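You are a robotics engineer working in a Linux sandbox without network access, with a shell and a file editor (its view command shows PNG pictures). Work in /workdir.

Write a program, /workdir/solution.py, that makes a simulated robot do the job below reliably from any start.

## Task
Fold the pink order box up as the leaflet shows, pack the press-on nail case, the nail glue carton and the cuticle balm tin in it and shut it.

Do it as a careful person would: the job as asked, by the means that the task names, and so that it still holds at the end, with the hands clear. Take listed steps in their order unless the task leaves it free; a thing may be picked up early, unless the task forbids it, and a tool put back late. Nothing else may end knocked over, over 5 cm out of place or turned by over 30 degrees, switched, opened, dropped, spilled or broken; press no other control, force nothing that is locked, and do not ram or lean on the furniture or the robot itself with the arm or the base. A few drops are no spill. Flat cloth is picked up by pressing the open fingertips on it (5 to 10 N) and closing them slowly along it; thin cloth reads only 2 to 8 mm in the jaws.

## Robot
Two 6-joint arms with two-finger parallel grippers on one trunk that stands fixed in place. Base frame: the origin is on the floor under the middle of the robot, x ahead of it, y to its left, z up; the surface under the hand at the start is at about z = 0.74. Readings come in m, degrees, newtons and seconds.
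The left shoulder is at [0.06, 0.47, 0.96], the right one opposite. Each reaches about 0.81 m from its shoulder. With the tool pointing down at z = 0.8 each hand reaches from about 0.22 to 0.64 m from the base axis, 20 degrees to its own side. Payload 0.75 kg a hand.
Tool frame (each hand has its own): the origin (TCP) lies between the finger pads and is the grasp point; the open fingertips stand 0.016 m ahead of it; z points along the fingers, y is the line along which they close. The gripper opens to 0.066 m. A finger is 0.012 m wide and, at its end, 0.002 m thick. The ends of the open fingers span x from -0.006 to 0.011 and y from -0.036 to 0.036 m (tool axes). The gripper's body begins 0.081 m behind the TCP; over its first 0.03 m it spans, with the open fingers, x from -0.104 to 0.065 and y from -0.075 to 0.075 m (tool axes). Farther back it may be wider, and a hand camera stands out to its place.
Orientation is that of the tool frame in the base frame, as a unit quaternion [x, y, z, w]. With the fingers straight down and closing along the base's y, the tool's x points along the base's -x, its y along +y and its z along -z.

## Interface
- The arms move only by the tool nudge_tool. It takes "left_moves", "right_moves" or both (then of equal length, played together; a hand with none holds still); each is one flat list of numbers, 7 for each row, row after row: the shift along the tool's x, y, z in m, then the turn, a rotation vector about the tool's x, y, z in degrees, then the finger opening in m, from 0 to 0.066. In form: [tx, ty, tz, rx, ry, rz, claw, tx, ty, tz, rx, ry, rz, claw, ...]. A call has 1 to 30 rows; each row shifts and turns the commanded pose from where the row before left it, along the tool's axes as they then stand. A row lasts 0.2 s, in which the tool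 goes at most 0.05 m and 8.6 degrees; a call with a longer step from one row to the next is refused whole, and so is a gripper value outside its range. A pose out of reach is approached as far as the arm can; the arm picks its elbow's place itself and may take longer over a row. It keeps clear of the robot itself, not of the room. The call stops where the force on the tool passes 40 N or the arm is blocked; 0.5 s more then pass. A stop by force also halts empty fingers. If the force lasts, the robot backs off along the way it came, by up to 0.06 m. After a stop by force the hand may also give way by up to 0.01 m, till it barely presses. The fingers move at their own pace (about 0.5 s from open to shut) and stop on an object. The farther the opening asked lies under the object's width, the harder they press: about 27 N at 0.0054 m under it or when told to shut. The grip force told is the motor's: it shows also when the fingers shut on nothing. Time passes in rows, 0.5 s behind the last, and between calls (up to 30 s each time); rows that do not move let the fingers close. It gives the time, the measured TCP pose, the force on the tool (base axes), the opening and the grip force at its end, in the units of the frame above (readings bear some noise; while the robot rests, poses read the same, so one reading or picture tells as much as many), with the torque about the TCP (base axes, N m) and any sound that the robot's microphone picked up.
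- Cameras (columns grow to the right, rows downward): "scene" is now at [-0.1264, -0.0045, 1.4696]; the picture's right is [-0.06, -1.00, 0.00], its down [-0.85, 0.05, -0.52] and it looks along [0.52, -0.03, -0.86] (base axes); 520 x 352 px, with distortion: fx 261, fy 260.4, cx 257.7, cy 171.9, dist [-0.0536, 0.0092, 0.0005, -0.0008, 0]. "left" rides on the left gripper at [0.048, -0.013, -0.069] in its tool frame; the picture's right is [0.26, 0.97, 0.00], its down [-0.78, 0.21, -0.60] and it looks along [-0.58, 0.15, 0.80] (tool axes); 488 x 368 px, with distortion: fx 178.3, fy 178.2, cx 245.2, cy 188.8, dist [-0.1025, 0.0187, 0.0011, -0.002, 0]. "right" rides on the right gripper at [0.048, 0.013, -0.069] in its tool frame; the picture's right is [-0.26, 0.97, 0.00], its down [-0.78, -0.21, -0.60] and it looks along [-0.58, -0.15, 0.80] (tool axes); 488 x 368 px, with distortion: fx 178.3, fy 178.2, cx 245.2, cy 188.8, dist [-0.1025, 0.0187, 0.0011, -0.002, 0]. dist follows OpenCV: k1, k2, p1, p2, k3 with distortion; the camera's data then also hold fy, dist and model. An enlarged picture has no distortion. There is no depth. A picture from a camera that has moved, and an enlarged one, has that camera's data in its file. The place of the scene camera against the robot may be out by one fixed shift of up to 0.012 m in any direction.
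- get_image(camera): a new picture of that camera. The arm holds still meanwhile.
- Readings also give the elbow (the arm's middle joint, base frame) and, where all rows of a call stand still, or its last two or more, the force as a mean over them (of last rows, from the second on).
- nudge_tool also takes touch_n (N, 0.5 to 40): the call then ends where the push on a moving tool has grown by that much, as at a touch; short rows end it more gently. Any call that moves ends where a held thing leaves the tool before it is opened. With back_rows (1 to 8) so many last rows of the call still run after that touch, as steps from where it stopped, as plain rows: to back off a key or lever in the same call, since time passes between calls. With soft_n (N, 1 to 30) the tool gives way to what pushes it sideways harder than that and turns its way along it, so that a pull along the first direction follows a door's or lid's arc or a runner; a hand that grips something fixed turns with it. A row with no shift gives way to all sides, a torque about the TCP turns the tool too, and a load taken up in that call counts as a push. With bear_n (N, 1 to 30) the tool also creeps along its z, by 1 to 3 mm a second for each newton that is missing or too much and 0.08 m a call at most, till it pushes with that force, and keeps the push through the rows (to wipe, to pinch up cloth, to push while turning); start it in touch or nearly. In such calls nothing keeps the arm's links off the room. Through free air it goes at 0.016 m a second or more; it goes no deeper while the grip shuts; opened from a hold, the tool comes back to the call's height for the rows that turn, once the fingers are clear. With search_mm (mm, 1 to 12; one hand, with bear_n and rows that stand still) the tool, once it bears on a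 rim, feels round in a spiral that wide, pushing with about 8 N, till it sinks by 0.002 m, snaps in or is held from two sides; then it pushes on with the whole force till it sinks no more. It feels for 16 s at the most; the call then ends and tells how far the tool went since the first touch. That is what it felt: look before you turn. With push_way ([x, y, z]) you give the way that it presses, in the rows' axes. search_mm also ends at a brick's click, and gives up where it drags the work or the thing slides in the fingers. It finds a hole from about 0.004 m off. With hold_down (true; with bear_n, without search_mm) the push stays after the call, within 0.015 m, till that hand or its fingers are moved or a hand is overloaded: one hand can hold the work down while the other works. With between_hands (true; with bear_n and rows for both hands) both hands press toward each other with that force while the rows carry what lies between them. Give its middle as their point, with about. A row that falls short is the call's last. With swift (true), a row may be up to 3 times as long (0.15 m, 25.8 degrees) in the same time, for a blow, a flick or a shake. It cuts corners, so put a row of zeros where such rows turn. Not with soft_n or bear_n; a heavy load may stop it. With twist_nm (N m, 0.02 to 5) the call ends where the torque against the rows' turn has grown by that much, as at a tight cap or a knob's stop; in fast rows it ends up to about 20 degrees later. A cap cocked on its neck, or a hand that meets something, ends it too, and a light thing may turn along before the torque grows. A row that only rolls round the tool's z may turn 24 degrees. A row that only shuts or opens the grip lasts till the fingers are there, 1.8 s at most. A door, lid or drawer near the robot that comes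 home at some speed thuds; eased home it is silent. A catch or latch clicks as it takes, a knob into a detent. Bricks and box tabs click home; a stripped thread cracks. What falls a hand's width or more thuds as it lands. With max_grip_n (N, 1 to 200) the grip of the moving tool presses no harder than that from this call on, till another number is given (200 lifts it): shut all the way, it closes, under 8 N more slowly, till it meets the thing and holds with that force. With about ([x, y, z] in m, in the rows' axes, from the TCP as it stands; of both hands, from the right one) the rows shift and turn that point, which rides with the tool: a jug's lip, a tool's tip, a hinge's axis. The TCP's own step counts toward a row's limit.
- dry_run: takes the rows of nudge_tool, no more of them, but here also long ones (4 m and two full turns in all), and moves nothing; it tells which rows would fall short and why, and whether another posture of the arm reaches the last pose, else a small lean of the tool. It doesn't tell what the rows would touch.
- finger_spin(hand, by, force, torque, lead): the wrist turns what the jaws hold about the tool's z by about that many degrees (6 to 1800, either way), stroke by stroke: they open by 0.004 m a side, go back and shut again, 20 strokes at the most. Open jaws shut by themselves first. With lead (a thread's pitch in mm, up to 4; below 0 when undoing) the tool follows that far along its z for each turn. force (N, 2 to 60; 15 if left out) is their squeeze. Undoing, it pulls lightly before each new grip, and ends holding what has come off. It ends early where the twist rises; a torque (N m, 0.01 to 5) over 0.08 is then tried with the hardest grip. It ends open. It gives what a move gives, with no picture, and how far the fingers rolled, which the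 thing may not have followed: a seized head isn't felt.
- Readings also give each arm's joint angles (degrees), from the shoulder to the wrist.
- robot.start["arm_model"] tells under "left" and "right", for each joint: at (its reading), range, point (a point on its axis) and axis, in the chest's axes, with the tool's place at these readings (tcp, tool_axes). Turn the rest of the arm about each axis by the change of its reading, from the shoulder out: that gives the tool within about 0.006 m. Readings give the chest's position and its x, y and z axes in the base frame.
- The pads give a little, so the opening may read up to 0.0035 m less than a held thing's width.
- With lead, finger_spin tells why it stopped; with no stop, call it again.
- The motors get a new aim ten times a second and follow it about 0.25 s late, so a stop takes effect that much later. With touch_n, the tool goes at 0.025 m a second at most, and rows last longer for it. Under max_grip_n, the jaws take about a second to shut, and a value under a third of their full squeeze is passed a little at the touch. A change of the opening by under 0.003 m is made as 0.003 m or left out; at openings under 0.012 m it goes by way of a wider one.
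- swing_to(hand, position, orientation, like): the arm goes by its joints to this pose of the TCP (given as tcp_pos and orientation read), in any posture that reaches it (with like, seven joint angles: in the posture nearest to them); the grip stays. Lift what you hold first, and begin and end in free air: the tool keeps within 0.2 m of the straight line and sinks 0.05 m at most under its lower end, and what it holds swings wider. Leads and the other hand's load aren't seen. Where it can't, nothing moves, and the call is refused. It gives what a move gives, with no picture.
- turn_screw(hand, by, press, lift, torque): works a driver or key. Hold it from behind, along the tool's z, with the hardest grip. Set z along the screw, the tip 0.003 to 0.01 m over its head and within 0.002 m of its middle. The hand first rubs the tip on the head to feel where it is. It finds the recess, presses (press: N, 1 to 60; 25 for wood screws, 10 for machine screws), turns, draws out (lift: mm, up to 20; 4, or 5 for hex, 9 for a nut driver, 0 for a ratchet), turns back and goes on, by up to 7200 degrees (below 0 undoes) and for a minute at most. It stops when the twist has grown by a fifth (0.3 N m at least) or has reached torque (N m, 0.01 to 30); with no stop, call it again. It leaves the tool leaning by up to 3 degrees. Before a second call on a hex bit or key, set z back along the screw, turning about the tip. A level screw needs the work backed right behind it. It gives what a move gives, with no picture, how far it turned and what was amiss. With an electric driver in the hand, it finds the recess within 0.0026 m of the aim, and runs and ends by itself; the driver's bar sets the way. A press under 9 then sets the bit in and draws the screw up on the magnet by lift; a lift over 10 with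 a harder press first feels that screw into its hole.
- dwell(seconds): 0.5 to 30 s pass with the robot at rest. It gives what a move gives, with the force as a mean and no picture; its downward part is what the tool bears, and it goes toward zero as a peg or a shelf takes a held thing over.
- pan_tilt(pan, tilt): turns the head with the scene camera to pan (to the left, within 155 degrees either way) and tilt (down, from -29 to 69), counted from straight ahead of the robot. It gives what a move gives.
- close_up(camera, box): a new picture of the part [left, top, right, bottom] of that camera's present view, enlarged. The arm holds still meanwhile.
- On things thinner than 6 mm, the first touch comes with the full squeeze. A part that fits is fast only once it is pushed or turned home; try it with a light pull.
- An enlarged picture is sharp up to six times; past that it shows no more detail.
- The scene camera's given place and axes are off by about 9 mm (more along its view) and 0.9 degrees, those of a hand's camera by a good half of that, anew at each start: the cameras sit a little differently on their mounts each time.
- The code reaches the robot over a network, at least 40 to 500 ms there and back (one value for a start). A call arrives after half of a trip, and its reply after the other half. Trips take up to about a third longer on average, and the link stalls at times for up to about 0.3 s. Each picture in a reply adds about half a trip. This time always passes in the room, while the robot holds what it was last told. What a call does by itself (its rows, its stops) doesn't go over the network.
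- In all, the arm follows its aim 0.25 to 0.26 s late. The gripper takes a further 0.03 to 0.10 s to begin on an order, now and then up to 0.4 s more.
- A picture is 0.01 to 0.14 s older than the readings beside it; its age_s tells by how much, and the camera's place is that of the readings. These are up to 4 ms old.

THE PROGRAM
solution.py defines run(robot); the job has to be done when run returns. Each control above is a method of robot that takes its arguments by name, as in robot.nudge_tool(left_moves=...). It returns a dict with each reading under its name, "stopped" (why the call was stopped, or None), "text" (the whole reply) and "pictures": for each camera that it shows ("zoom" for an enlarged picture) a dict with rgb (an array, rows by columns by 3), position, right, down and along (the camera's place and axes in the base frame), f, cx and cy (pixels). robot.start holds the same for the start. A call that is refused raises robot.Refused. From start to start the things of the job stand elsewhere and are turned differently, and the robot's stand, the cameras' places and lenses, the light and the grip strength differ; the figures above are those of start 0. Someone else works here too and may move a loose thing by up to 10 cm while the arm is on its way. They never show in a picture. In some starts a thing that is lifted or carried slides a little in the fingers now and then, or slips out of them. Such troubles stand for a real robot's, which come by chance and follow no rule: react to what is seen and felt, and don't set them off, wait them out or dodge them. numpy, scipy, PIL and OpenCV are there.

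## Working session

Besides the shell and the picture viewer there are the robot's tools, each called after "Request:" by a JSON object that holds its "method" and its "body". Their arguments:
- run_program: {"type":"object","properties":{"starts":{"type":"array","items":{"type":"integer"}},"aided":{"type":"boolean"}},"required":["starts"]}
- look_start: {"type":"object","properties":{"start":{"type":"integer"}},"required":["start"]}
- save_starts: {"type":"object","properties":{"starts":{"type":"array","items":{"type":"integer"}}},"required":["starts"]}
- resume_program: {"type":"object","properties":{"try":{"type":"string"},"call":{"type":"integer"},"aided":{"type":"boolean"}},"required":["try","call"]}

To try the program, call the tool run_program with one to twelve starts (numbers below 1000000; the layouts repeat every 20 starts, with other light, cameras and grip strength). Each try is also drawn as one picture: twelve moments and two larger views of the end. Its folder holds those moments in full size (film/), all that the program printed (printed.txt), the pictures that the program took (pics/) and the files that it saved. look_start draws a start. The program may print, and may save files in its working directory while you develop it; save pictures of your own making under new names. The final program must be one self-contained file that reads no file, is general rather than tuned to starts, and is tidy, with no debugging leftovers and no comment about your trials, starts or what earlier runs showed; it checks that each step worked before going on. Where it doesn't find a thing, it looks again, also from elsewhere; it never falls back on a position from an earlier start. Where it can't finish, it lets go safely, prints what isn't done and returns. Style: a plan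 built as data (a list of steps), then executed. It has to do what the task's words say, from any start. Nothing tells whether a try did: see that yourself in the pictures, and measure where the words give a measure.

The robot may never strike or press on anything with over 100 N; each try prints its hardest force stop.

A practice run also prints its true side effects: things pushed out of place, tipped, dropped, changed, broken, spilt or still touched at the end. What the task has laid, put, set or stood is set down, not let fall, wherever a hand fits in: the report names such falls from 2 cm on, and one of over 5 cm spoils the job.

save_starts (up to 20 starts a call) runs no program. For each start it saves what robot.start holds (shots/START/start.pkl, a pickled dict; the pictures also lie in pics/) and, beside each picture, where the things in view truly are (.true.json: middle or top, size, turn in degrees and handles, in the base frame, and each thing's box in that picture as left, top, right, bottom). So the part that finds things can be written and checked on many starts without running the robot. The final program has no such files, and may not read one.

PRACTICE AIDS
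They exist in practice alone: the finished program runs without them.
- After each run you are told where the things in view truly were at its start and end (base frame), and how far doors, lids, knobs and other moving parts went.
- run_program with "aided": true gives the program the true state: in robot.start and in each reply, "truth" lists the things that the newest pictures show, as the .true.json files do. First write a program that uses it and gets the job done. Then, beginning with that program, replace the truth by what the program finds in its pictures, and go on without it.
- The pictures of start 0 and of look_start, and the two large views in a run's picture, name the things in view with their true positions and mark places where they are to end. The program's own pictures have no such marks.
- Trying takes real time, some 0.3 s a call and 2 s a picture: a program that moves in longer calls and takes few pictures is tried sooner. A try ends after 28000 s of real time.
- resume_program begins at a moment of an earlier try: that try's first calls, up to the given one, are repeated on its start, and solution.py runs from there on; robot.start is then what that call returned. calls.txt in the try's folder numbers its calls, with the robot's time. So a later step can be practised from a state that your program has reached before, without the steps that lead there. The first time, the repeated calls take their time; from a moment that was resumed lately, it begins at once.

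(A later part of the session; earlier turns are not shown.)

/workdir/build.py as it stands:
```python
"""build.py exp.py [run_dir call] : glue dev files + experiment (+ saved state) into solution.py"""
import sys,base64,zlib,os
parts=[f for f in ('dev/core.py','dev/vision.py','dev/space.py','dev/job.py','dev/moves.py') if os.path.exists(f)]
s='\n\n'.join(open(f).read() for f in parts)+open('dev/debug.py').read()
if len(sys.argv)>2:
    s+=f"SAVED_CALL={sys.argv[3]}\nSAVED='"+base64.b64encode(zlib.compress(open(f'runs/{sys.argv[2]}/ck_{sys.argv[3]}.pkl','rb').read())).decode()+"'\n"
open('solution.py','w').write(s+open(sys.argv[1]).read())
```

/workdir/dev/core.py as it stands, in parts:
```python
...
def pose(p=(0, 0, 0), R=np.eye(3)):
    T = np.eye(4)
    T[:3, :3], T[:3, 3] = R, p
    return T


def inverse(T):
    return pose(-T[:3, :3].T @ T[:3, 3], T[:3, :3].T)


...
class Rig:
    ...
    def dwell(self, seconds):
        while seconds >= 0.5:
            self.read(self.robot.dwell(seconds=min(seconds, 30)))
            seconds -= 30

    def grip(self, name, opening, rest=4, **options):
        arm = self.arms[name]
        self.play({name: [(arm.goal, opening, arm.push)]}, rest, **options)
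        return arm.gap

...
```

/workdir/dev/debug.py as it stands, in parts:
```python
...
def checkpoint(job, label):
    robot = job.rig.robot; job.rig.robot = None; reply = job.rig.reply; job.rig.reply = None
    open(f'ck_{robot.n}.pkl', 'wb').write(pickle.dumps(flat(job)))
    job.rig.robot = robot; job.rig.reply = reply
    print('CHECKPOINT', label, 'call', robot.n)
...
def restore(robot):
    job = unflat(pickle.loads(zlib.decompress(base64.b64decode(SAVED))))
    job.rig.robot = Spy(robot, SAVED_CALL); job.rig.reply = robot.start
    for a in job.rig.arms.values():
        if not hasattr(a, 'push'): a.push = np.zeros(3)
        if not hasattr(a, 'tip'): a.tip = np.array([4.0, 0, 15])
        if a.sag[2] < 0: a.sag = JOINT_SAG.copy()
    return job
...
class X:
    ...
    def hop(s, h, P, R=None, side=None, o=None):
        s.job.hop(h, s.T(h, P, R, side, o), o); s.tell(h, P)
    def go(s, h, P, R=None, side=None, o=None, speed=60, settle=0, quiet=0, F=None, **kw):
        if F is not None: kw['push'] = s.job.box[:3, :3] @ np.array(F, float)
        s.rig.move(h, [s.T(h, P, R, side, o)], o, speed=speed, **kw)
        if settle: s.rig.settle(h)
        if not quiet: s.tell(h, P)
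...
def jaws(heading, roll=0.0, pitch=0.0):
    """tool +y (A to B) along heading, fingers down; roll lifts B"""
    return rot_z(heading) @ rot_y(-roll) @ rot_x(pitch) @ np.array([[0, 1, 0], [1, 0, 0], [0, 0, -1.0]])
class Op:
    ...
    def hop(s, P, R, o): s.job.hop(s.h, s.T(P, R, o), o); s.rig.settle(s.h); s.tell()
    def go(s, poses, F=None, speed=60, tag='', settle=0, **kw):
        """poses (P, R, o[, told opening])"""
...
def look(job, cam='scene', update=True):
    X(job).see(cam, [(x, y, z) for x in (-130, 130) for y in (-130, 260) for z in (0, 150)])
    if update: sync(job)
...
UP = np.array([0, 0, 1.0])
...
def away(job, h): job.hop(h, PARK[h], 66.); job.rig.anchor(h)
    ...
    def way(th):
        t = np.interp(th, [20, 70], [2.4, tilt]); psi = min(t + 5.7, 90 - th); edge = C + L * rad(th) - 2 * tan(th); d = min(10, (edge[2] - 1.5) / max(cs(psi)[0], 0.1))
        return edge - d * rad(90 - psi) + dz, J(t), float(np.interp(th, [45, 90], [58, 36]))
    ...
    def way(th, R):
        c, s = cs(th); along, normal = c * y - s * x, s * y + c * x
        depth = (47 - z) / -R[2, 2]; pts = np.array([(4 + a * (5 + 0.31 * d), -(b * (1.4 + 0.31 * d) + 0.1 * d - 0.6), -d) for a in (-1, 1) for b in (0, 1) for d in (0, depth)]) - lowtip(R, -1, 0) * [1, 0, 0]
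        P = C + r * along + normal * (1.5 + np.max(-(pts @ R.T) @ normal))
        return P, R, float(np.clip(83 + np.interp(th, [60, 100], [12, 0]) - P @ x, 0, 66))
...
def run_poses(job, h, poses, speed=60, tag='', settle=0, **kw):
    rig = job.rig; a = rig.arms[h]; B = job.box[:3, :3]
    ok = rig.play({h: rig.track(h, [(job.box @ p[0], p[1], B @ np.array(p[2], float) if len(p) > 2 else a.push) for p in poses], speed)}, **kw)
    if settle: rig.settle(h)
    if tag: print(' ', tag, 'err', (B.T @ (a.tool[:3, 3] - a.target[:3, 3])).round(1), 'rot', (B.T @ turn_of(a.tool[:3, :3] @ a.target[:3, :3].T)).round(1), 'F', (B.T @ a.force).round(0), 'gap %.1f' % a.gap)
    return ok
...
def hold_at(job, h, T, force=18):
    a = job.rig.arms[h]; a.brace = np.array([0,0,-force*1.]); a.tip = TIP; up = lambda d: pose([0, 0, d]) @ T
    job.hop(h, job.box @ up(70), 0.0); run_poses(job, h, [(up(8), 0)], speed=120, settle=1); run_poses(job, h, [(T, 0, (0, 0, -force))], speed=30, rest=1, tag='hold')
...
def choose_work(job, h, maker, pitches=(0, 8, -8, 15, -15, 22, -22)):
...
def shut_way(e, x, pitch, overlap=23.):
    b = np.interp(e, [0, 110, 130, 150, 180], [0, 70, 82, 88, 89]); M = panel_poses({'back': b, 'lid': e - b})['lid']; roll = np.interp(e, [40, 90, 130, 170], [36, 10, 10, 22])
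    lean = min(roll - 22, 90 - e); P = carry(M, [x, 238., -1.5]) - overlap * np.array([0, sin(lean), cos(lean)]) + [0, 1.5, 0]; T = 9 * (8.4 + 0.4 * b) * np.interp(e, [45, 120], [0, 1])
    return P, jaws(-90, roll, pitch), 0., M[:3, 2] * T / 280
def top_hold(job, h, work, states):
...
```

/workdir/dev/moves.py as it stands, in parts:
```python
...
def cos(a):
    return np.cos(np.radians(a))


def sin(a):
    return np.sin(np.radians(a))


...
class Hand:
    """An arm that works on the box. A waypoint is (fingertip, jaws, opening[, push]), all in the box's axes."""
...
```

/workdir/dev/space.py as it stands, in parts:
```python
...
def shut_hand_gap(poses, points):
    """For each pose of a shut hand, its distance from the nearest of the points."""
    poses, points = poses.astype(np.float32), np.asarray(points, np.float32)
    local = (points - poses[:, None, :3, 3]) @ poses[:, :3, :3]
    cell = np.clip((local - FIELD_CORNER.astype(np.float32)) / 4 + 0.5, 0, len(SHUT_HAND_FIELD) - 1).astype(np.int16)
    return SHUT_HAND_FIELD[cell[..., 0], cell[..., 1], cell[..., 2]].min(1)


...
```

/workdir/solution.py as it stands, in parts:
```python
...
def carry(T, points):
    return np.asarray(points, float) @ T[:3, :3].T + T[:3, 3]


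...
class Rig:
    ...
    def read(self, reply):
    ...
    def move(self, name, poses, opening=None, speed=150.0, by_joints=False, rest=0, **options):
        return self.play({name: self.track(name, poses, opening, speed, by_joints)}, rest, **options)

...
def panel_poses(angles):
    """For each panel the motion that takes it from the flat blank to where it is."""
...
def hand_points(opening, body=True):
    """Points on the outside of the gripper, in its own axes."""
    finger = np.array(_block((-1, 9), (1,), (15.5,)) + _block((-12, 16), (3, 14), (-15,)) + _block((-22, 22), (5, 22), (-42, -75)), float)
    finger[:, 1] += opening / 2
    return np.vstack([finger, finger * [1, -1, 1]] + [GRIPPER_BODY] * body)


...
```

Request:
{"method": "resume_program", "body": {"try": "060_start5", "call": 566, "aided": true}}

```text
start 5: the program crashed; ended at 1370 s after 23 calls; force stops 0; side effects: order box roll is still touched; order box lid is still touched; picture: runs/062_start5/film.png
truly, at the start (base frame, m): pink order box middle [0.327, -0.139, 0.741], turned -146.0 degrees; press-on nail case middle [0.509, -0.004, 0.756], turned -132.0 degrees; pink order box inside top [0.328, -0.14, 0.743], turned -146.0 degrees; nail glue carton middle [0.45, 0.05, 0.756], turned -132.0 degrees; cuticle balm tin middle [0.394, 0.1, 0.756], turned -132.0 degrees; pink order box left front ear middle [0.362, -0.003, 0.741], turned to -0.0 degrees (shut 90.0, open 0.0); order board middle [0.45, 0.05, 0.744], turned -132.0 degrees; pink order box back wall middle [0.378, -0.214, 0.741], turned to -0.0 degrees (shut 90.0, open 0.0); pink order box right side middle [0.24, -0.198, 0.741], turned to -0.0 degrees (shut 90.0, open 0.0); pink order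 box front wall middle [0.276, -0.064, 0.741], turned to -0.0 degrees (shut 90.0, open 0.0); pink order box inner wall middle [0.246, -0.02, 0.741], turned to 0.0 degrees (shut 90.0, open 0.0); pink order box left side middle [0.414, -0.08, 0.741], turned to -0.0 degrees (shut 90.0, open 0.0); pink order box wall top middle [0.261, -0.042, 0.741], turned to -0.0 degrees (shut 90.0, open 0.0); pink order box right back ear middle [0.29, -0.272, 0.741], turned to 0.0 degrees (shut 90.0, open 0.0); pink order box right front ear middle [0.188, -0.121, 0.741], turned to -0.0 degrees (shut 90.0, open 0.0); pink order box left back ear middle [0.464, -0.154, 0.741], turned to 0.0 degrees (shut 90.0, open 0.0)
truly, at the end (base frame, m): pink order box middle [0.322, -0.11, 0.741], turned -158.0 degrees; press-on nail case middle [0.509, -0.004, 0.756], turned -132.0 degrees; pink order box inside top [0.322, -0.112, 0.743], turned -158.0 degrees; nail glue carton middle [0.45, 0.05, 0.756], turned -132.0 degrees; cuticle balm tin middle [0.394, 0.1, 0.756], turned -132.0 degrees; pink order box lid middle [0.325, -0.118, 0.807], turned to 73.3 degrees (shut 90.0, open 0.0); pink order box wall top middle [0.298, -0.052, 0.789], turned to 86.3 degrees (shut 90.0, open 0.0); pink order box lid flap middle [0.301, -0.061, 0.808], turned to 95.5 degrees (shut 90.0, open 0.0); pink order box front wall middle [0.296, -0.049, 0.765], turned to 90.6 degrees (shut 90.0, open 0.0); pink order box inner wall middle [0.299, -0.055, 0.766], turned to 92.8 degrees (shut 90.0, open 0.0); pink order box right lid wing middle [0.25, -0.14, 0.792], turned to 88.6 degrees (shut 90.0, open 0.0); pink order box left side middle [0.397, -0.079, 0.765], turned to 89.1 degrees (shut 90.0, open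 0.0); pink order box back wall middle [0.347, -0.172, 0.765], turned to 88.9 degrees (shut 90.0, open 0.0); pink order box right side middle [0.246, -0.141, 0.765], turned to 90.3 degrees (shut 90.0, open 0.0); pink order box left back ear middle [0.397, -0.148, 0.765], turned to 90.1 degrees (shut 90.0, open 0.0); pink order box right back ear middle [0.295, -0.19, 0.765], turned to 90.0 degrees (shut 90.0, open 0.0)
truly, parts that move: pink order box left front ear turns from 90 (shut) to 0 (open) degrees: -0 at the start, -0 to -0 on the way, -0 at the end; pink order box back wall turns from 90 (shut) to 0 (open) degrees: -0 at the start, -0 to 90.5 on the way, 88.9 at the end; pink order box right side turns from 90 (shut) to 0 (open) degrees: -0 at the start, -0 to 90.3 on the way, 90.3 at the end; pink order box front wall turns from 90 (shut) to 0 (open) degrees: -0 at the start, -0 to 90.6 on the way, 90.6 at the end; pink order box inner wall turns from 90 (shut) to 0 (open) degrees: 0 at the start, 0 to 97.4 on the way, 92.8 at the end; pink order box left side turns from 90 (shut) to 0 (open) degrees: -0 at the start, -0 to 89.1 on the way, 89.1 at the end; pink order box wall top turns from 90 (shut) to 0 (open) degrees: -0 at the start, -0 to 86.3 on the way, 86.3 at the end; pink order box right back ear turns from 90 (shut) to 0 (open) degrees: 0 at the start, 0 to 90 on the way, 90 at the end
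   work (0, 0) [28. 68.]
   top hold (-25, 60, 45, 180) slack,other,walls,plate [19. 10.  2. 66.]
  hold err [-0.4  0.7  1.6] rot [ 0.1  0.4 -0.3] F [  2. -12.  17.] gap 0.0
   SEE 575 scene box [0.321, -0.109, 0.741] -158.0 tilt 0; wall top 81.6; front wall 90.6; inner wall 97.4; lid flap 90.9; right front ear 90.1; left side 88.8; lid 12.8; right side 90.3; left back ear 90.1; left lid wing 88.8; right lid wing 88.6
   moved [-0.2  0.8] -0.1 now [ 314.9 -109.  -158. ]
95.1 err [ 2.  -0.4 -1.1]
   SEE 581 scene box [0.321, -0.11, 0.741] -158.0 tilt 0; right front ear 90.9; lid 30.1; back wall 64.6
125.0 err [ 2.3 -1.1 -2.4]
   SEE 583 scene lid 36.4; back wall 87.5
140.0 err [ 1.8  0.4 -2.1]
   SEE 585 scene lid 48.8; back wall 90.5
155.0 err [ 1.1  0.8 -1.4]
   SEE 587 scene lid 64.3
CHECKPOINT above call 587
   SEE 589 scene box [0.322, -0.11, 0.741] -158.0 tilt 0; wall top 86.0; inner wall 93.1; lid flap 95.5; lid 73.3; back wall 88.8
Traceback (most recent call last):
  File "solution.py", line 1367, in run
    shut(job,'right')
    ~~~~^^^^^^^^^^^^^
  File "solution.py", line 1358, in shut
    assert job.rig.robot.truth['pink order box lid']['now'] > 76; run(np.arange(172, 181, 2.)); checkpoint(job, 'down')
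           ^^^^^^^^^^^^^^^^^^^^^^^^^^^^^^^^^^^^^^^^^^^^^^^^^^^^^
AssertionError
```

```bash
cd /workdir
cat > e.py <<'EOF'
def run(robot):
    job=restore(robot); h='right'; x=0.; p=0; hand=Hand(job,h,0,None); L=job.rig.arms['left']; H=inverse(job.box)@L.target
    hand.go([shut_way(e,x,p) for e in (157,159,160)],rest=1); look(job,'scene',False)
    run_poses(job,'left',[(H,0,(0,0,0)),(pose([0,0,5])@H,0,(0,0,0)),(pose([0,11,6])@H,0,(0,0,0))],speed=30,rest=1,tag='nudge'); look(job,'scene',False)
    hand.go([shut_way(e,x,p) for e in (162,164,166,168)],rest=1); look(job,'scene',False)
    run_poses(job,'left',[(pose([0,0,8])@H,0),(pose([0,-30,30])@H,0)],speed=60)
    assert job.rig.robot.truth['pink order box lid']['now'] + job.rig.robot.truth['pink order box back wall']['now'] > 164
    hand.go([shut_way(e,x,p) for e in (170,172,174,176,178,180)],rest=1); look(job,'scene',False)
    w = shut_way(180, x, p)
    for F in (8, 16):
        hand.go([(*w[:3], -F * UP)], rest=3); print(F, (hand.tip - w[0]).round(1)); look(job, 'scene', False)
    hand.go([w[:3]]); hand.go([shut_way(e, x, p)[:3] for e in (175, 170, 165, 160)], rest=2); look(job)
EOF
python3 build.py e.py 062_start5 587
```

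```text
(no output)
```

Request:
{"method": "resume_program", "body": {"try": "062_start5", "call": 587, "aided": true}}

```text
start 5: the program ran to its end; ended at 1387 s after 16 calls; force stops 0; side effects: order box lid is still touched; picture: runs/063_start5/film.png
truly, at the start (base frame, m): pink order box middle [0.327, -0.139, 0.741], turned -146.0 degrees; press-on nail case middle [0.509, -0.004, 0.756], turned -132.0 degrees; pink order box inside top [0.328, -0.14, 0.743], turned -146.0 degrees; nail glue carton middle [0.45, 0.05, 0.756], turned -132.0 degrees; cuticle balm tin middle [0.394, 0.1, 0.756], turned -132.0 degrees; pink order box left front ear middle [0.362, -0.003, 0.741], turned to -0.0 degrees (shut 90.0, open 0.0); order board middle [0.45, 0.05, 0.744], turned -132.0 degrees; pink order box back wall middle [0.378, -0.214, 0.741], turned to -0.0 degrees (shut 90.0, open 0.0); pink order box right side middle [0.24, -0.198, 0.741], turned to -0.0 degrees (shut 90.0, open 0.0); pink order box front wall middle [0.276, -0.064, 0.741], turned to -0.0 degrees (shut 90.0, open 0.0); pink order box inner wall middle [0.246, -0.02, 0.741], turned to 0.0 degrees (shut 90.0, open 0.0); pink order box left side middle [0.414, -0.08, 0.741], turned to -0.0 degrees (shut 90.0, open 0.0); pink order box wall top middle [0.261, -0.042, 0.741], turned to -0.0 degrees (shut 90.0, open 0.0); pink order box right back ear middle [0.29, -0.272, 0.741], turned to 0.0 degrees (shut 90.0, open 0.0); pink order box right front ear middle [0.188, -0.121, 0.741], turned to -0.0 degrees (shut 90.0, open 0.0); pink order box left back ear middle [0.464, -0.154, 0.741], turned to 0.0 degrees (shut 90.0, open 0.0)
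truly, at the end (base frame, m): pink order box middle [0.319, -0.111, 0.741], turned -158.0 degrees; press-on nail case middle [0.509, -0.004, 0.756], turned -132.0 degrees; pink order box inside top [0.32, -0.113, 0.743], turned -158.0 degrees; nail glue carton middle [0.45, 0.05, 0.756], turned -132.0 degrees; cuticle balm tin middle [0.394, 0.1, 0.756], turned -132.0 degrees; pink order box lid flap middle [0.3, -0.064, 0.81], turned to 92.9 degrees (shut 90.0, open 0.0); pink order box lid middle [0.324, -0.122, 0.808], turned to 75.9 degrees (shut 90.0, open 0.0); pink order box wall top middle [0.296, -0.052, 0.789], turned to 81.6 degrees (shut 90.0, open 0.0); pink order box front wall middle [0.295, -0.049, 0.765], turned to 89.4 degrees (shut 90.0, open 0.0); pink order box inner wall middle [0.297, -0.056, 0.766], turned to 97.4 degrees (shut 90.0, open 0.0); pink order box right lid wing middle [0.249, -0.143, 0.793], turned to 88.6 degrees (shut 90.0, open 0.0); pink order box left side middle [0.395, -0.081, 0.765], turned to 89.5 degrees (shut 90.0, open 0.0); pink order box right side middle [0.244, -0.141, 0.765], turned to 90.3 degrees (shut 90.0, open 0.0); pink order box back wall middle [0.345, -0.175, 0.765], turned to 85.3 degrees (shut 90.0, open 0.0); pink order box left back ear middle [0.394, -0.15, 0.765], turned to 89.2 degrees (shut 90.0, open 0.0); pink order box right back ear middle [0.292, -0.191, 0.765], turned to 89.5 degrees (shut 90.0, open 0.0)
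truly, parts that move: pink order box left front ear turns from 90 (shut) to 0 (open) degrees: -0 at the start, -0 to -0 on the way, -0 at the end; pink order box back wall turns from 90 (shut) to 0 (open) degrees: -0 at the start, -0 to 90.6 on the way, 85.3 at the end; pink order box right side turns from 90 (shut) to 0 (open) degrees: -0 at the start, -0 to 90.3 on the way, 90.3 at the end; pink order box front wall turns from 90 (shut) to 0 (open) degrees: -0 at the start, -0 to 90.6 on the way, 89.4 at the end; pink order box inner wall turns from 90 (shut) to 0 (open) degrees: 0 at the start, 0 to 97.4 on the way, 97.4 at the end; pink order box left side turns from 90 (shut) to 0 (open) degrees: -0 at the start, -0 to 89.5 on the way, 89.5 at the end; pink order box wall top turns from 90 (shut) to 0 (open) degrees: -0 at the start, -0 to 81.6 on the way, 81.6 at the end; pink order box right back ear turns from 90 (shut) to 0 (open) degrees: 0 at the start, 0 to 89.9 on the way, 89.5 at the end
   SEE 589 scene box [0.322, -0.11, 0.741] -158.0 tilt 0; wall top 81.6; lid flap 90.9; lid 64.4; front wall 90.5; inner wall 97.4; left lid wing 88.8; right front ear 90.8; right lid wing 88.6; left side 88.9; back wall 90.6; right side 90.3
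  nudge err [ 0.1 -0.9 -1.8] rot [-0.2  0.2 -0.5] F [ 2. -9.  3.] gap 0.0
   SEE 591 scene box [0.322, -0.111, 0.741] -158.0 tilt 0; lid flap 108.7; lid 69.2; front wall 89.5; right front ear 89.6
   SEE 593 scene box [0.322, -0.112, 0.741] -159.0 tilt 0; lid flap 115.0; lid 78.1
   SEE 596 scene box [0.321, -0.11, 0.741] -158.0 tilt 0; lid flap 92.9; lid 89.6
8 [ 4.   2.7 -6.4]
   SEE 598 scene box [0.319, -0.112, 0.741] -158.0 tilt 0; lid 92.7; left side 89.5
16 [ 3.9  2.8 -6.7]
   SEE 600 scene 
   SEE 603 scene box [0.319, -0.111, 0.741] -158.0 tilt 0; lid 76.0; back wall 85.3
   moved [2.4 1. ] -0.5 now [ 313.1 -110.8 -158.4]
```

```bash
cd /workdir
cat >> dev/debug.py <<'EOF'
def bend_way(rest, t, x, pitch, top, low):
    e0 = rest['back'] + rest['lid']; k = 1 + (low / e0 - 1) * t
    A = {'back': rest['back'] * k, 'lid': rest['lid'] * k, 'flap': rest['flap'] + (top - rest['flap']) * t}
    M = panel_poses(A)['flap']; e = sum(A.values())
    return carry(M, [x, 236.5 + 22, 0.]), jaws(-90, 90 - e - 4 * min(1, 3 * t), pitch), 0.
def bend_flap(job, h, x=0., top=105, low=30):
    rest = dict(job.angles); way = lambda t, p: bend_way(rest, t, x, p, top, low)
    p, f, W = choose_work(job, h, lambda p: [way(t, p) for t in np.linspace(0, 1, 6)])
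    hand = Hand(job, h, f, None); P, R, _ = way(0, p); d = -R[:, 2]; P = P - R[:, 1] * 15
    hand.hop((P + 60 * d, R, 30.)); hand.go([(P, R, 30.)], settle=True); job.rig.grip(h, 0, max_grip_n=200); print('gap', hand.arm.gap)
    hand.go([way(t, p) for t in np.linspace(0.05, 1, 16)], rest=1); look(job, 'scene', False); job.rig.dwell(3)
    w = bend_way(rest, 1, x, p, 0.6 * (top - 14) + 3, 75); hand.go([w]); look(job, 'scene', False)
    P, R, _ = w; hand.go([(P - R[:, 1] * 15, R, 30.)], speed=30, rest=2); hand.go([(P - R[:, 1] * 15 - 45 * R[:, 2], R, 30.)]); look(job)
def back_for(e): return np.interp(e, [0, 110, 130, 150, 180], [0, 68, 80, 87, 88])
def over_way(e, x, pitch, s=34.):
    b = back_for(e); M = panel_poses({'back': b, 'lid': e - b})['lid']; roll = np.interp(e, [40, 70, 120, 145], [14, 2.4, 2.4, 10]); lean = min(roll + 5.7, 90 - e)
    return carry(M, [x, 237., -0.5]) - s * np.array([0, sin(lean), cos(lean)]), jaws(-90, roll, pitch), 66., M[:3, 2] * np.interp(e, [60, 140], [0, 1.])
def tuck_way(e, f, x, pitch, s=34., r=25.):
    b = back_for(e); M = panel_poses({'back': b, 'lid': e - b, 'flap': f}); B = carry(M['lid'], [x, 237 - s, -0.5]); A = carry(M['flap'], [x, 236.5 + r, -0.5])
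    d = A - B; return B, jaws(-90, np.degrees(np.arctan2(d[2], -d[1])), pitch), np.linalg.norm(d) - 1.2, M['lid'][:3, 2] * 1.
def tuck_plan(job, x, p):
    e0 = job.angles['back'] + job.angles['lid']; f0 = job.angles['flap']
    one = [over_way(e, x, p) for e in np.linspace(e0, 150, 16)]
    two = [tuck_way(e, f, x, p) for e, f in zip(np.linspace(151, 158, 8), np.linspace(f0 - 8, 108, 8))]
    three = [tuck_way(e, 108, x, p) for e in (160, 162, 164, 166)]
    four = [(tuck_way(e, 108, x, p)[0], jaws(-90, roll, p), o, -F * UP) for e, roll, o, F in ((167, -20, 40, 1), (168, -10, 48, 1), (170, 0, 52, 1), (173, 6, 52, 2), (176, 8, 52, 2), (180, 8, 52, 3))]
    return one, two, three, four
def tuck(job, h, x=0., hold=True):
    g = 'left' if h == 'right' else 'right'
    p, f, W = choose_work(job, h, lambda p: [w[:3] for part in tuck_plan(job, x, p) for w in part[::2]])
    one, two, three, four = tuck_plan(job, x, p)
    a = job.rig.arms[g]; job.rig.move(g, [a.target], push=[0, 0, 0]); job.rig.move(g, [pose([0, 0, 110]) @ a.target])
    if hold: hold_at(job, g, top_hold(job, g, W[:6], [{'back': 80, 'lid': 50}]), 8)
    else: away(job, g)
    hand = Hand(job, h, f, None); w = one[0]; hand.hop((w[0] + [0, 20, 90], *w[1:3])); hand.go([(w[0] + [0, 14, 0], *w[1:3])], settle=True)
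    def run(ws, tag, speed=50):
        hand.go(ws, speed=speed, rest=2); print(tag, 'err', (hand.tip - ws[-1][0]).round(1), 'gap', hand.arm.gap, job.rig.reply[h + '_grasp_force']); look(job, 'scene', False)
    run(one[:6], 'a'); run(one[6:11], 'b')
    if hold: job.rig.move(g, [a.target], push=[0, 0, 0]); job.rig.move(g, [a.target @ pose([0, 0, -60])]); away(job, g)
    run(one[11:], 'c'); checkpoint(job, 'over')
    run(two[:4], 'd', 25); run(two[4:], 'e', 25); run(three, 'f', 25)
    T = job.rig.robot.truth; assert T['pink order box lid flap']['now'] > 88
    run(four[:3], 'g', 25); run(four[3:], 'h', 25); w = four[-1]
    run([(*w[:3], -8 * UP)], 'press'); hand.go([w[:3]]); run([(w[0] + 40 * UP, *w[1:3])], 'off'); job.rig.dwell(60); look(job)
EOF
cat > e.py <<'EOF'
def run(robot):
    job=restore(robot)
    bend_flap(job,'right')
    checkpoint(job,'flap')
    tuck(job,'right')
EOF
python3 build.py e.py 054_start5 527; cat > t.py <<'EOF'
exec(open('solution.py').read().split('def run(robot)')[0])
class R: 
    start=None; Refused=Exception
job=restore(R); print(job.place); rest=dict(job.angles)
p, f, W = choose_work(job, 'right', lambda p: [bend_way(rest,t,0.,p,105,30) for t in np.linspace(0, 1, 6)])
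L=inverse(job.box)@job.rig.arms['left'].target
print(shut_hand_gap(L[None],np.vstack([carry(T,hand_points(o,20)) for T,o in W])))
job.angles['flap']=58
p, f, W = choose_work(job, 'right', lambda p: [w[:3] for part in tuck_plan(job, 0., p) for w in part[::2]])
top_hold(job,'left',W[:6],[{'back': 80, 'lid': 50}])
for part in tuck_plan(job,0.,0)[1:]:
  for w in part: print(w[0].round(1), round(np.degrees(np.arcsin(w[1][2,1]))), round(w[2]))
EOF
python3 t.py
```

```text
[ 314.45 -108.43 -157.88]
   work (0, 0) [ 36. 117.]
[38.21]
   work (0, 0) [22. 42.]
   top hold (-25, 60, 45, 135) slack,other,walls,plate [19. 35. 26. 56.]
[ 0.  -8.1 93.6] 8 54
[ 0.  -8.9 92.2] 3 52
[ 0.  -9.7 90.9] -1 50
[  0.  -10.4  89.5] -5 48
[  0.  -11.2  88.1] -10 46
[  0.  -11.9  86.7] -14 43
[  0.  -12.5  85.3] -18 40
[  0.  -13.2  83.9] -22 37
[  0.  -14.4  81. ] -24 37
[  0.  -15.6  78. ] -26 37
[  0.  -16.6  75.1] -28 37
[  0.  -17.5  72.1] -30 37
[  0.  -18.   70.6] -20 40
[  0.  -18.4  69.1] -10 48
[  0.  -19.1  66. ] 0 52
[  0.  -20.   61.4] 6 52
[  0.  -20.6  56.8] 8 52
[  0.  -21.1  50.6] 8 52
```

```bash
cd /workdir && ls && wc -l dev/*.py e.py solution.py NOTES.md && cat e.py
```

```text
NOTES.md
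an1.py
an2.py
an3.py
an4.py
an5.py
an6.py
build.py
carve.py
dev
e.py
e_front.py
geo.py
maps.py
mont.py
pics
pnp.pkl
q.py
rect.py
runs
shots
solution.py
start0
t.py
top.py
tops.py
util.py
v
   279 dev/core.py
   533 dev/debug.py
     5 dev/handmodel.py
   115 dev/job.py
    17 dev/kin0.py
    27 dev/lib0.py
    54 dev/lib1.py
   141 dev/moves.py
    50 dev/space.py
    53 dev/vis0.py
   280 dev/vision.py
     5 e.py
  1413 solution.py
    55 NOTES.md
  3027 total
def run(robot):
    job=restore(robot)
    bend_flap(job,'right')
    checkpoint(job,'flap')
    tuck(job,'right')
```

Request:
{"method": "resume_program", "body": {"try": "054_start5", "call": 527, "aided": true}}

```text
start 5: the program crashed; ended at 1282 s after 33 calls; force stops 0; side effects: order box lid is still touched; order box left dust is still touched; picture: runs/064_start5/film.png
truly, at the start (base frame, m): pink order box middle [0.327, -0.139, 0.741], turned -146.0 degrees; press-on nail case middle [0.509, -0.004, 0.756], turned -132.0 degrees; pink order box inside top [0.328, -0.14, 0.743], turned -146.0 degrees; nail glue carton middle [0.45, 0.05, 0.756], turned -132.0 degrees; cuticle balm tin middle [0.394, 0.1, 0.756], turned -132.0 degrees; pink order box left front ear middle [0.362, -0.003, 0.741], turned to -0.0 degrees (shut 90.0, open 0.0); order board middle [0.45, 0.05, 0.744], turned -132.0 degrees; pink order box back wall middle [0.378, -0.214, 0.741], turned to -0.0 degrees (shut 90.0, open 0.0); pink order box right side middle [0.24, -0.198, 0.741], turned to -0.0 degrees (shut 90.0, open 0.0); pink order box front wall middle [0.276, -0.064, 0.741], turned to -0.0 degrees (shut 90.0, open 0.0); pink order box inner wall middle [0.246, -0.02, 0.741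], turned to 0.0 degrees (shut 90.0, open 0.0); pink order box left side middle [0.414, -0.08, 0.741], turned to -0.0 degrees (shut 90.0, open 0.0); pink order box wall top middle [0.261, -0.042, 0.741], turned to -0.0 degrees (shut 90.0, open 0.0); pink order box right back ear middle [0.29, -0.272, 0.741], turned to 0.0 degrees (shut 90.0, open 0.0); pink order box right front ear middle [0.188, -0.121, 0.741], turned to -0.0 degrees (shut 90.0, open 0.0); pink order box left back ear middle [0.464, -0.154, 0.741], turned to 0.0 degrees (shut 90.0, open 0.0)
truly, at the end (base frame, m): pink order box middle [0.282, -0.015, 0.746], turned -159.0 degrees; press-on nail case middle [0.51, -0.003, 0.756], turned -133.0 degrees; pink order box inside top [0.282, -0.017, 0.748], turned -159.0 degrees; nail glue carton middle [0.451, 0.051, 0.756], turned -133.0 degrees; cuticle balm tin middle [0.396, 0.102, 0.756], turned -133.0 degrees; pink order box lid flap middle [0.34, -0.145, 0.9], turned to 58.3 degrees (shut 90.0, open 0.0); pink order box lid middle [0.332, -0.135, 0.828], turned to 37.4 degrees (shut 90.0, open 0.0); pink order box left lid wing middle [0.407, -0.093, 0.831], turned to 62.0 degrees (shut 90.0, open 0.0); pink order box left back ear middle [0.357, -0.055, 0.767], turned to 90.2 degrees (shut 90.0, open 0.0); pink order box back wall middle [0.313, -0.097, 0.758], turned to 30.7 degrees (shut 90.0, open 0.0); pink order box right lid wing middle [0.255, -0.148, 0.841], turned to 88.6 degrees (shut 90.0, open 0.0); pink order box right back ear middle [0.254, -0.093, 0.773], turned to 89.9 degrees (shut 90.0, open 0.0); pink order box left side middle [0.36, 0.014, 0.765], turned to 88.8 degrees (shut 90.0, open 0.0); pink order box right side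 middle [0.207, -0.043, 0.775], turned to 90.3 degrees (shut 90.0, open 0.0); pink order box wall top middle [0.262, 0.045, 0.794], turned to 81.6 degrees (shut 90.0, open 0.0); pink order box inner wall middle [0.262, 0.041, 0.771], turned to 97.5 degrees (shut 90.0, open 0.0)
truly, parts that move: pink order box left front ear turns from 90 (shut) to 0 (open) degrees: -0 at the start, -0 to -0 on the way, -0 at the end; pink order box back wall turns from 90 (shut) to 0 (open) degrees: -0 at the start, -0 to 42.8 on the way, 30.7 at the end; pink order box right side turns from 90 (shut) to 0 (open) degrees: -0 at the start, -0 to 90.3 on the way, 90.3 at the end; pink order box front wall turns from 90 (shut) to 0 (open) degrees: -0 at the start, -0 to 89.4 on the way, 89.4 at the end; pink order box inner wall turns from 90 (shut) to 0 (open) degrees: 0 at the start, 0 to 97.5 on the way, 97.5 at the end; pink order box left side turns from 90 (shut) to 0 (open) degrees: -0 at the start, -0 to 88.8 on the way, 88.8 at the end; pink order box wall top turns from 90 (shut) to 0 (open) degrees: -0 at the start, -0 to 81.6 on the way, 81.6 at the end; pink order box right back ear turns from 90 (shut) to 0 (open) degrees: 0 at the start, 0 to 89.9 on the way, 89.9 at the end

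   # 545 ['left hand out of reach, approached as far as the arm can: row 1 (row 1: the arm would meet the other arm; short by 0.025 m and 8.0 degrees)']
   # 546 ['left hand out of reach, approached as far as the arm can: row 1 (row 1: the arm would meet the other arm; short by 0.024 m and 8.0 degrees)']
  hold err [0. 0. 0.] rot [0. 0. 0.] F [-3. 13. -3.] gap 0.0
a err [-0.  -0.6  0.3] gap 66.0 0.1
   SEE 554 scene box [0.299, -0.053, 0.743] -158.0 tilt 1; lid 30.7; back wall 31.2
b err [-11.8  24.6   2.2] gap 64.19999999999999 0.0
   SEE 556 scene box [0.288, -0.023, 0.741] -155.0 tilt 0; lid 32.5; back wall 33.9
   # 557 ['left hand out of reach, approached as far as the arm can: row 1 (row 1: the arm would meet the other arm; short by 0.015 m and 2.0 degrees)']
   # 558 ['left hand out of reach, approached as far as the arm can: row 1 (row 1: the arm would meet the other arm; short by 0.042 m and 2.0 degrees)']
   # 559 ['left hand out of reach, approached as far as the arm can: row 1 (row 1: the arm would meet the other arm; short by 0.043 m and 6.0 degrees)']
Traceback (most recent call last):
  File "solution.py", line 1413, in run
    tuck(job,'right')
    ~~~~^^^^^^^^^^^^^
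  File "solution.py", line 1401, in tuck
    if hold: job.rig.move(g, [a.target], push=[0, 0, 0]); job.rig.move(g, [a.target @ pose([0, 0, -60])]); away(job, g)
                                                                                                           ~~~~^^^^^^^^
  File "solution.py", line 1051, in away
    def away(job, h): job.hop(h, PARK[h], 66.); job.rig.anchor(h)
                                                ~~~~~~~~~~~~~~^^^
  File "solution.py", line 197, in anchor
    self.read(self.robot.swing_to(hand=name, position=list(T[:3, 3] / 1000), orientation=list(Rotation.from_matrix(T[:3, :3]).as_quat())))
              ~~~~~~~~~~~~~~~~~~~^^^^^^^^^^^^^^^^^^^^^^^^^^^^^^^^^^^^^^^^^^^^^^^^^^^^^^^^^^^^^^^^^^^^^^^^^^^^^^^^^^^^^^^^^^^^^^^^^^^^^^^^
  File "solution.py", line 885, in call
    r = f(**kw); self.n += 1
Refused: it found no way there; nothing moved
```

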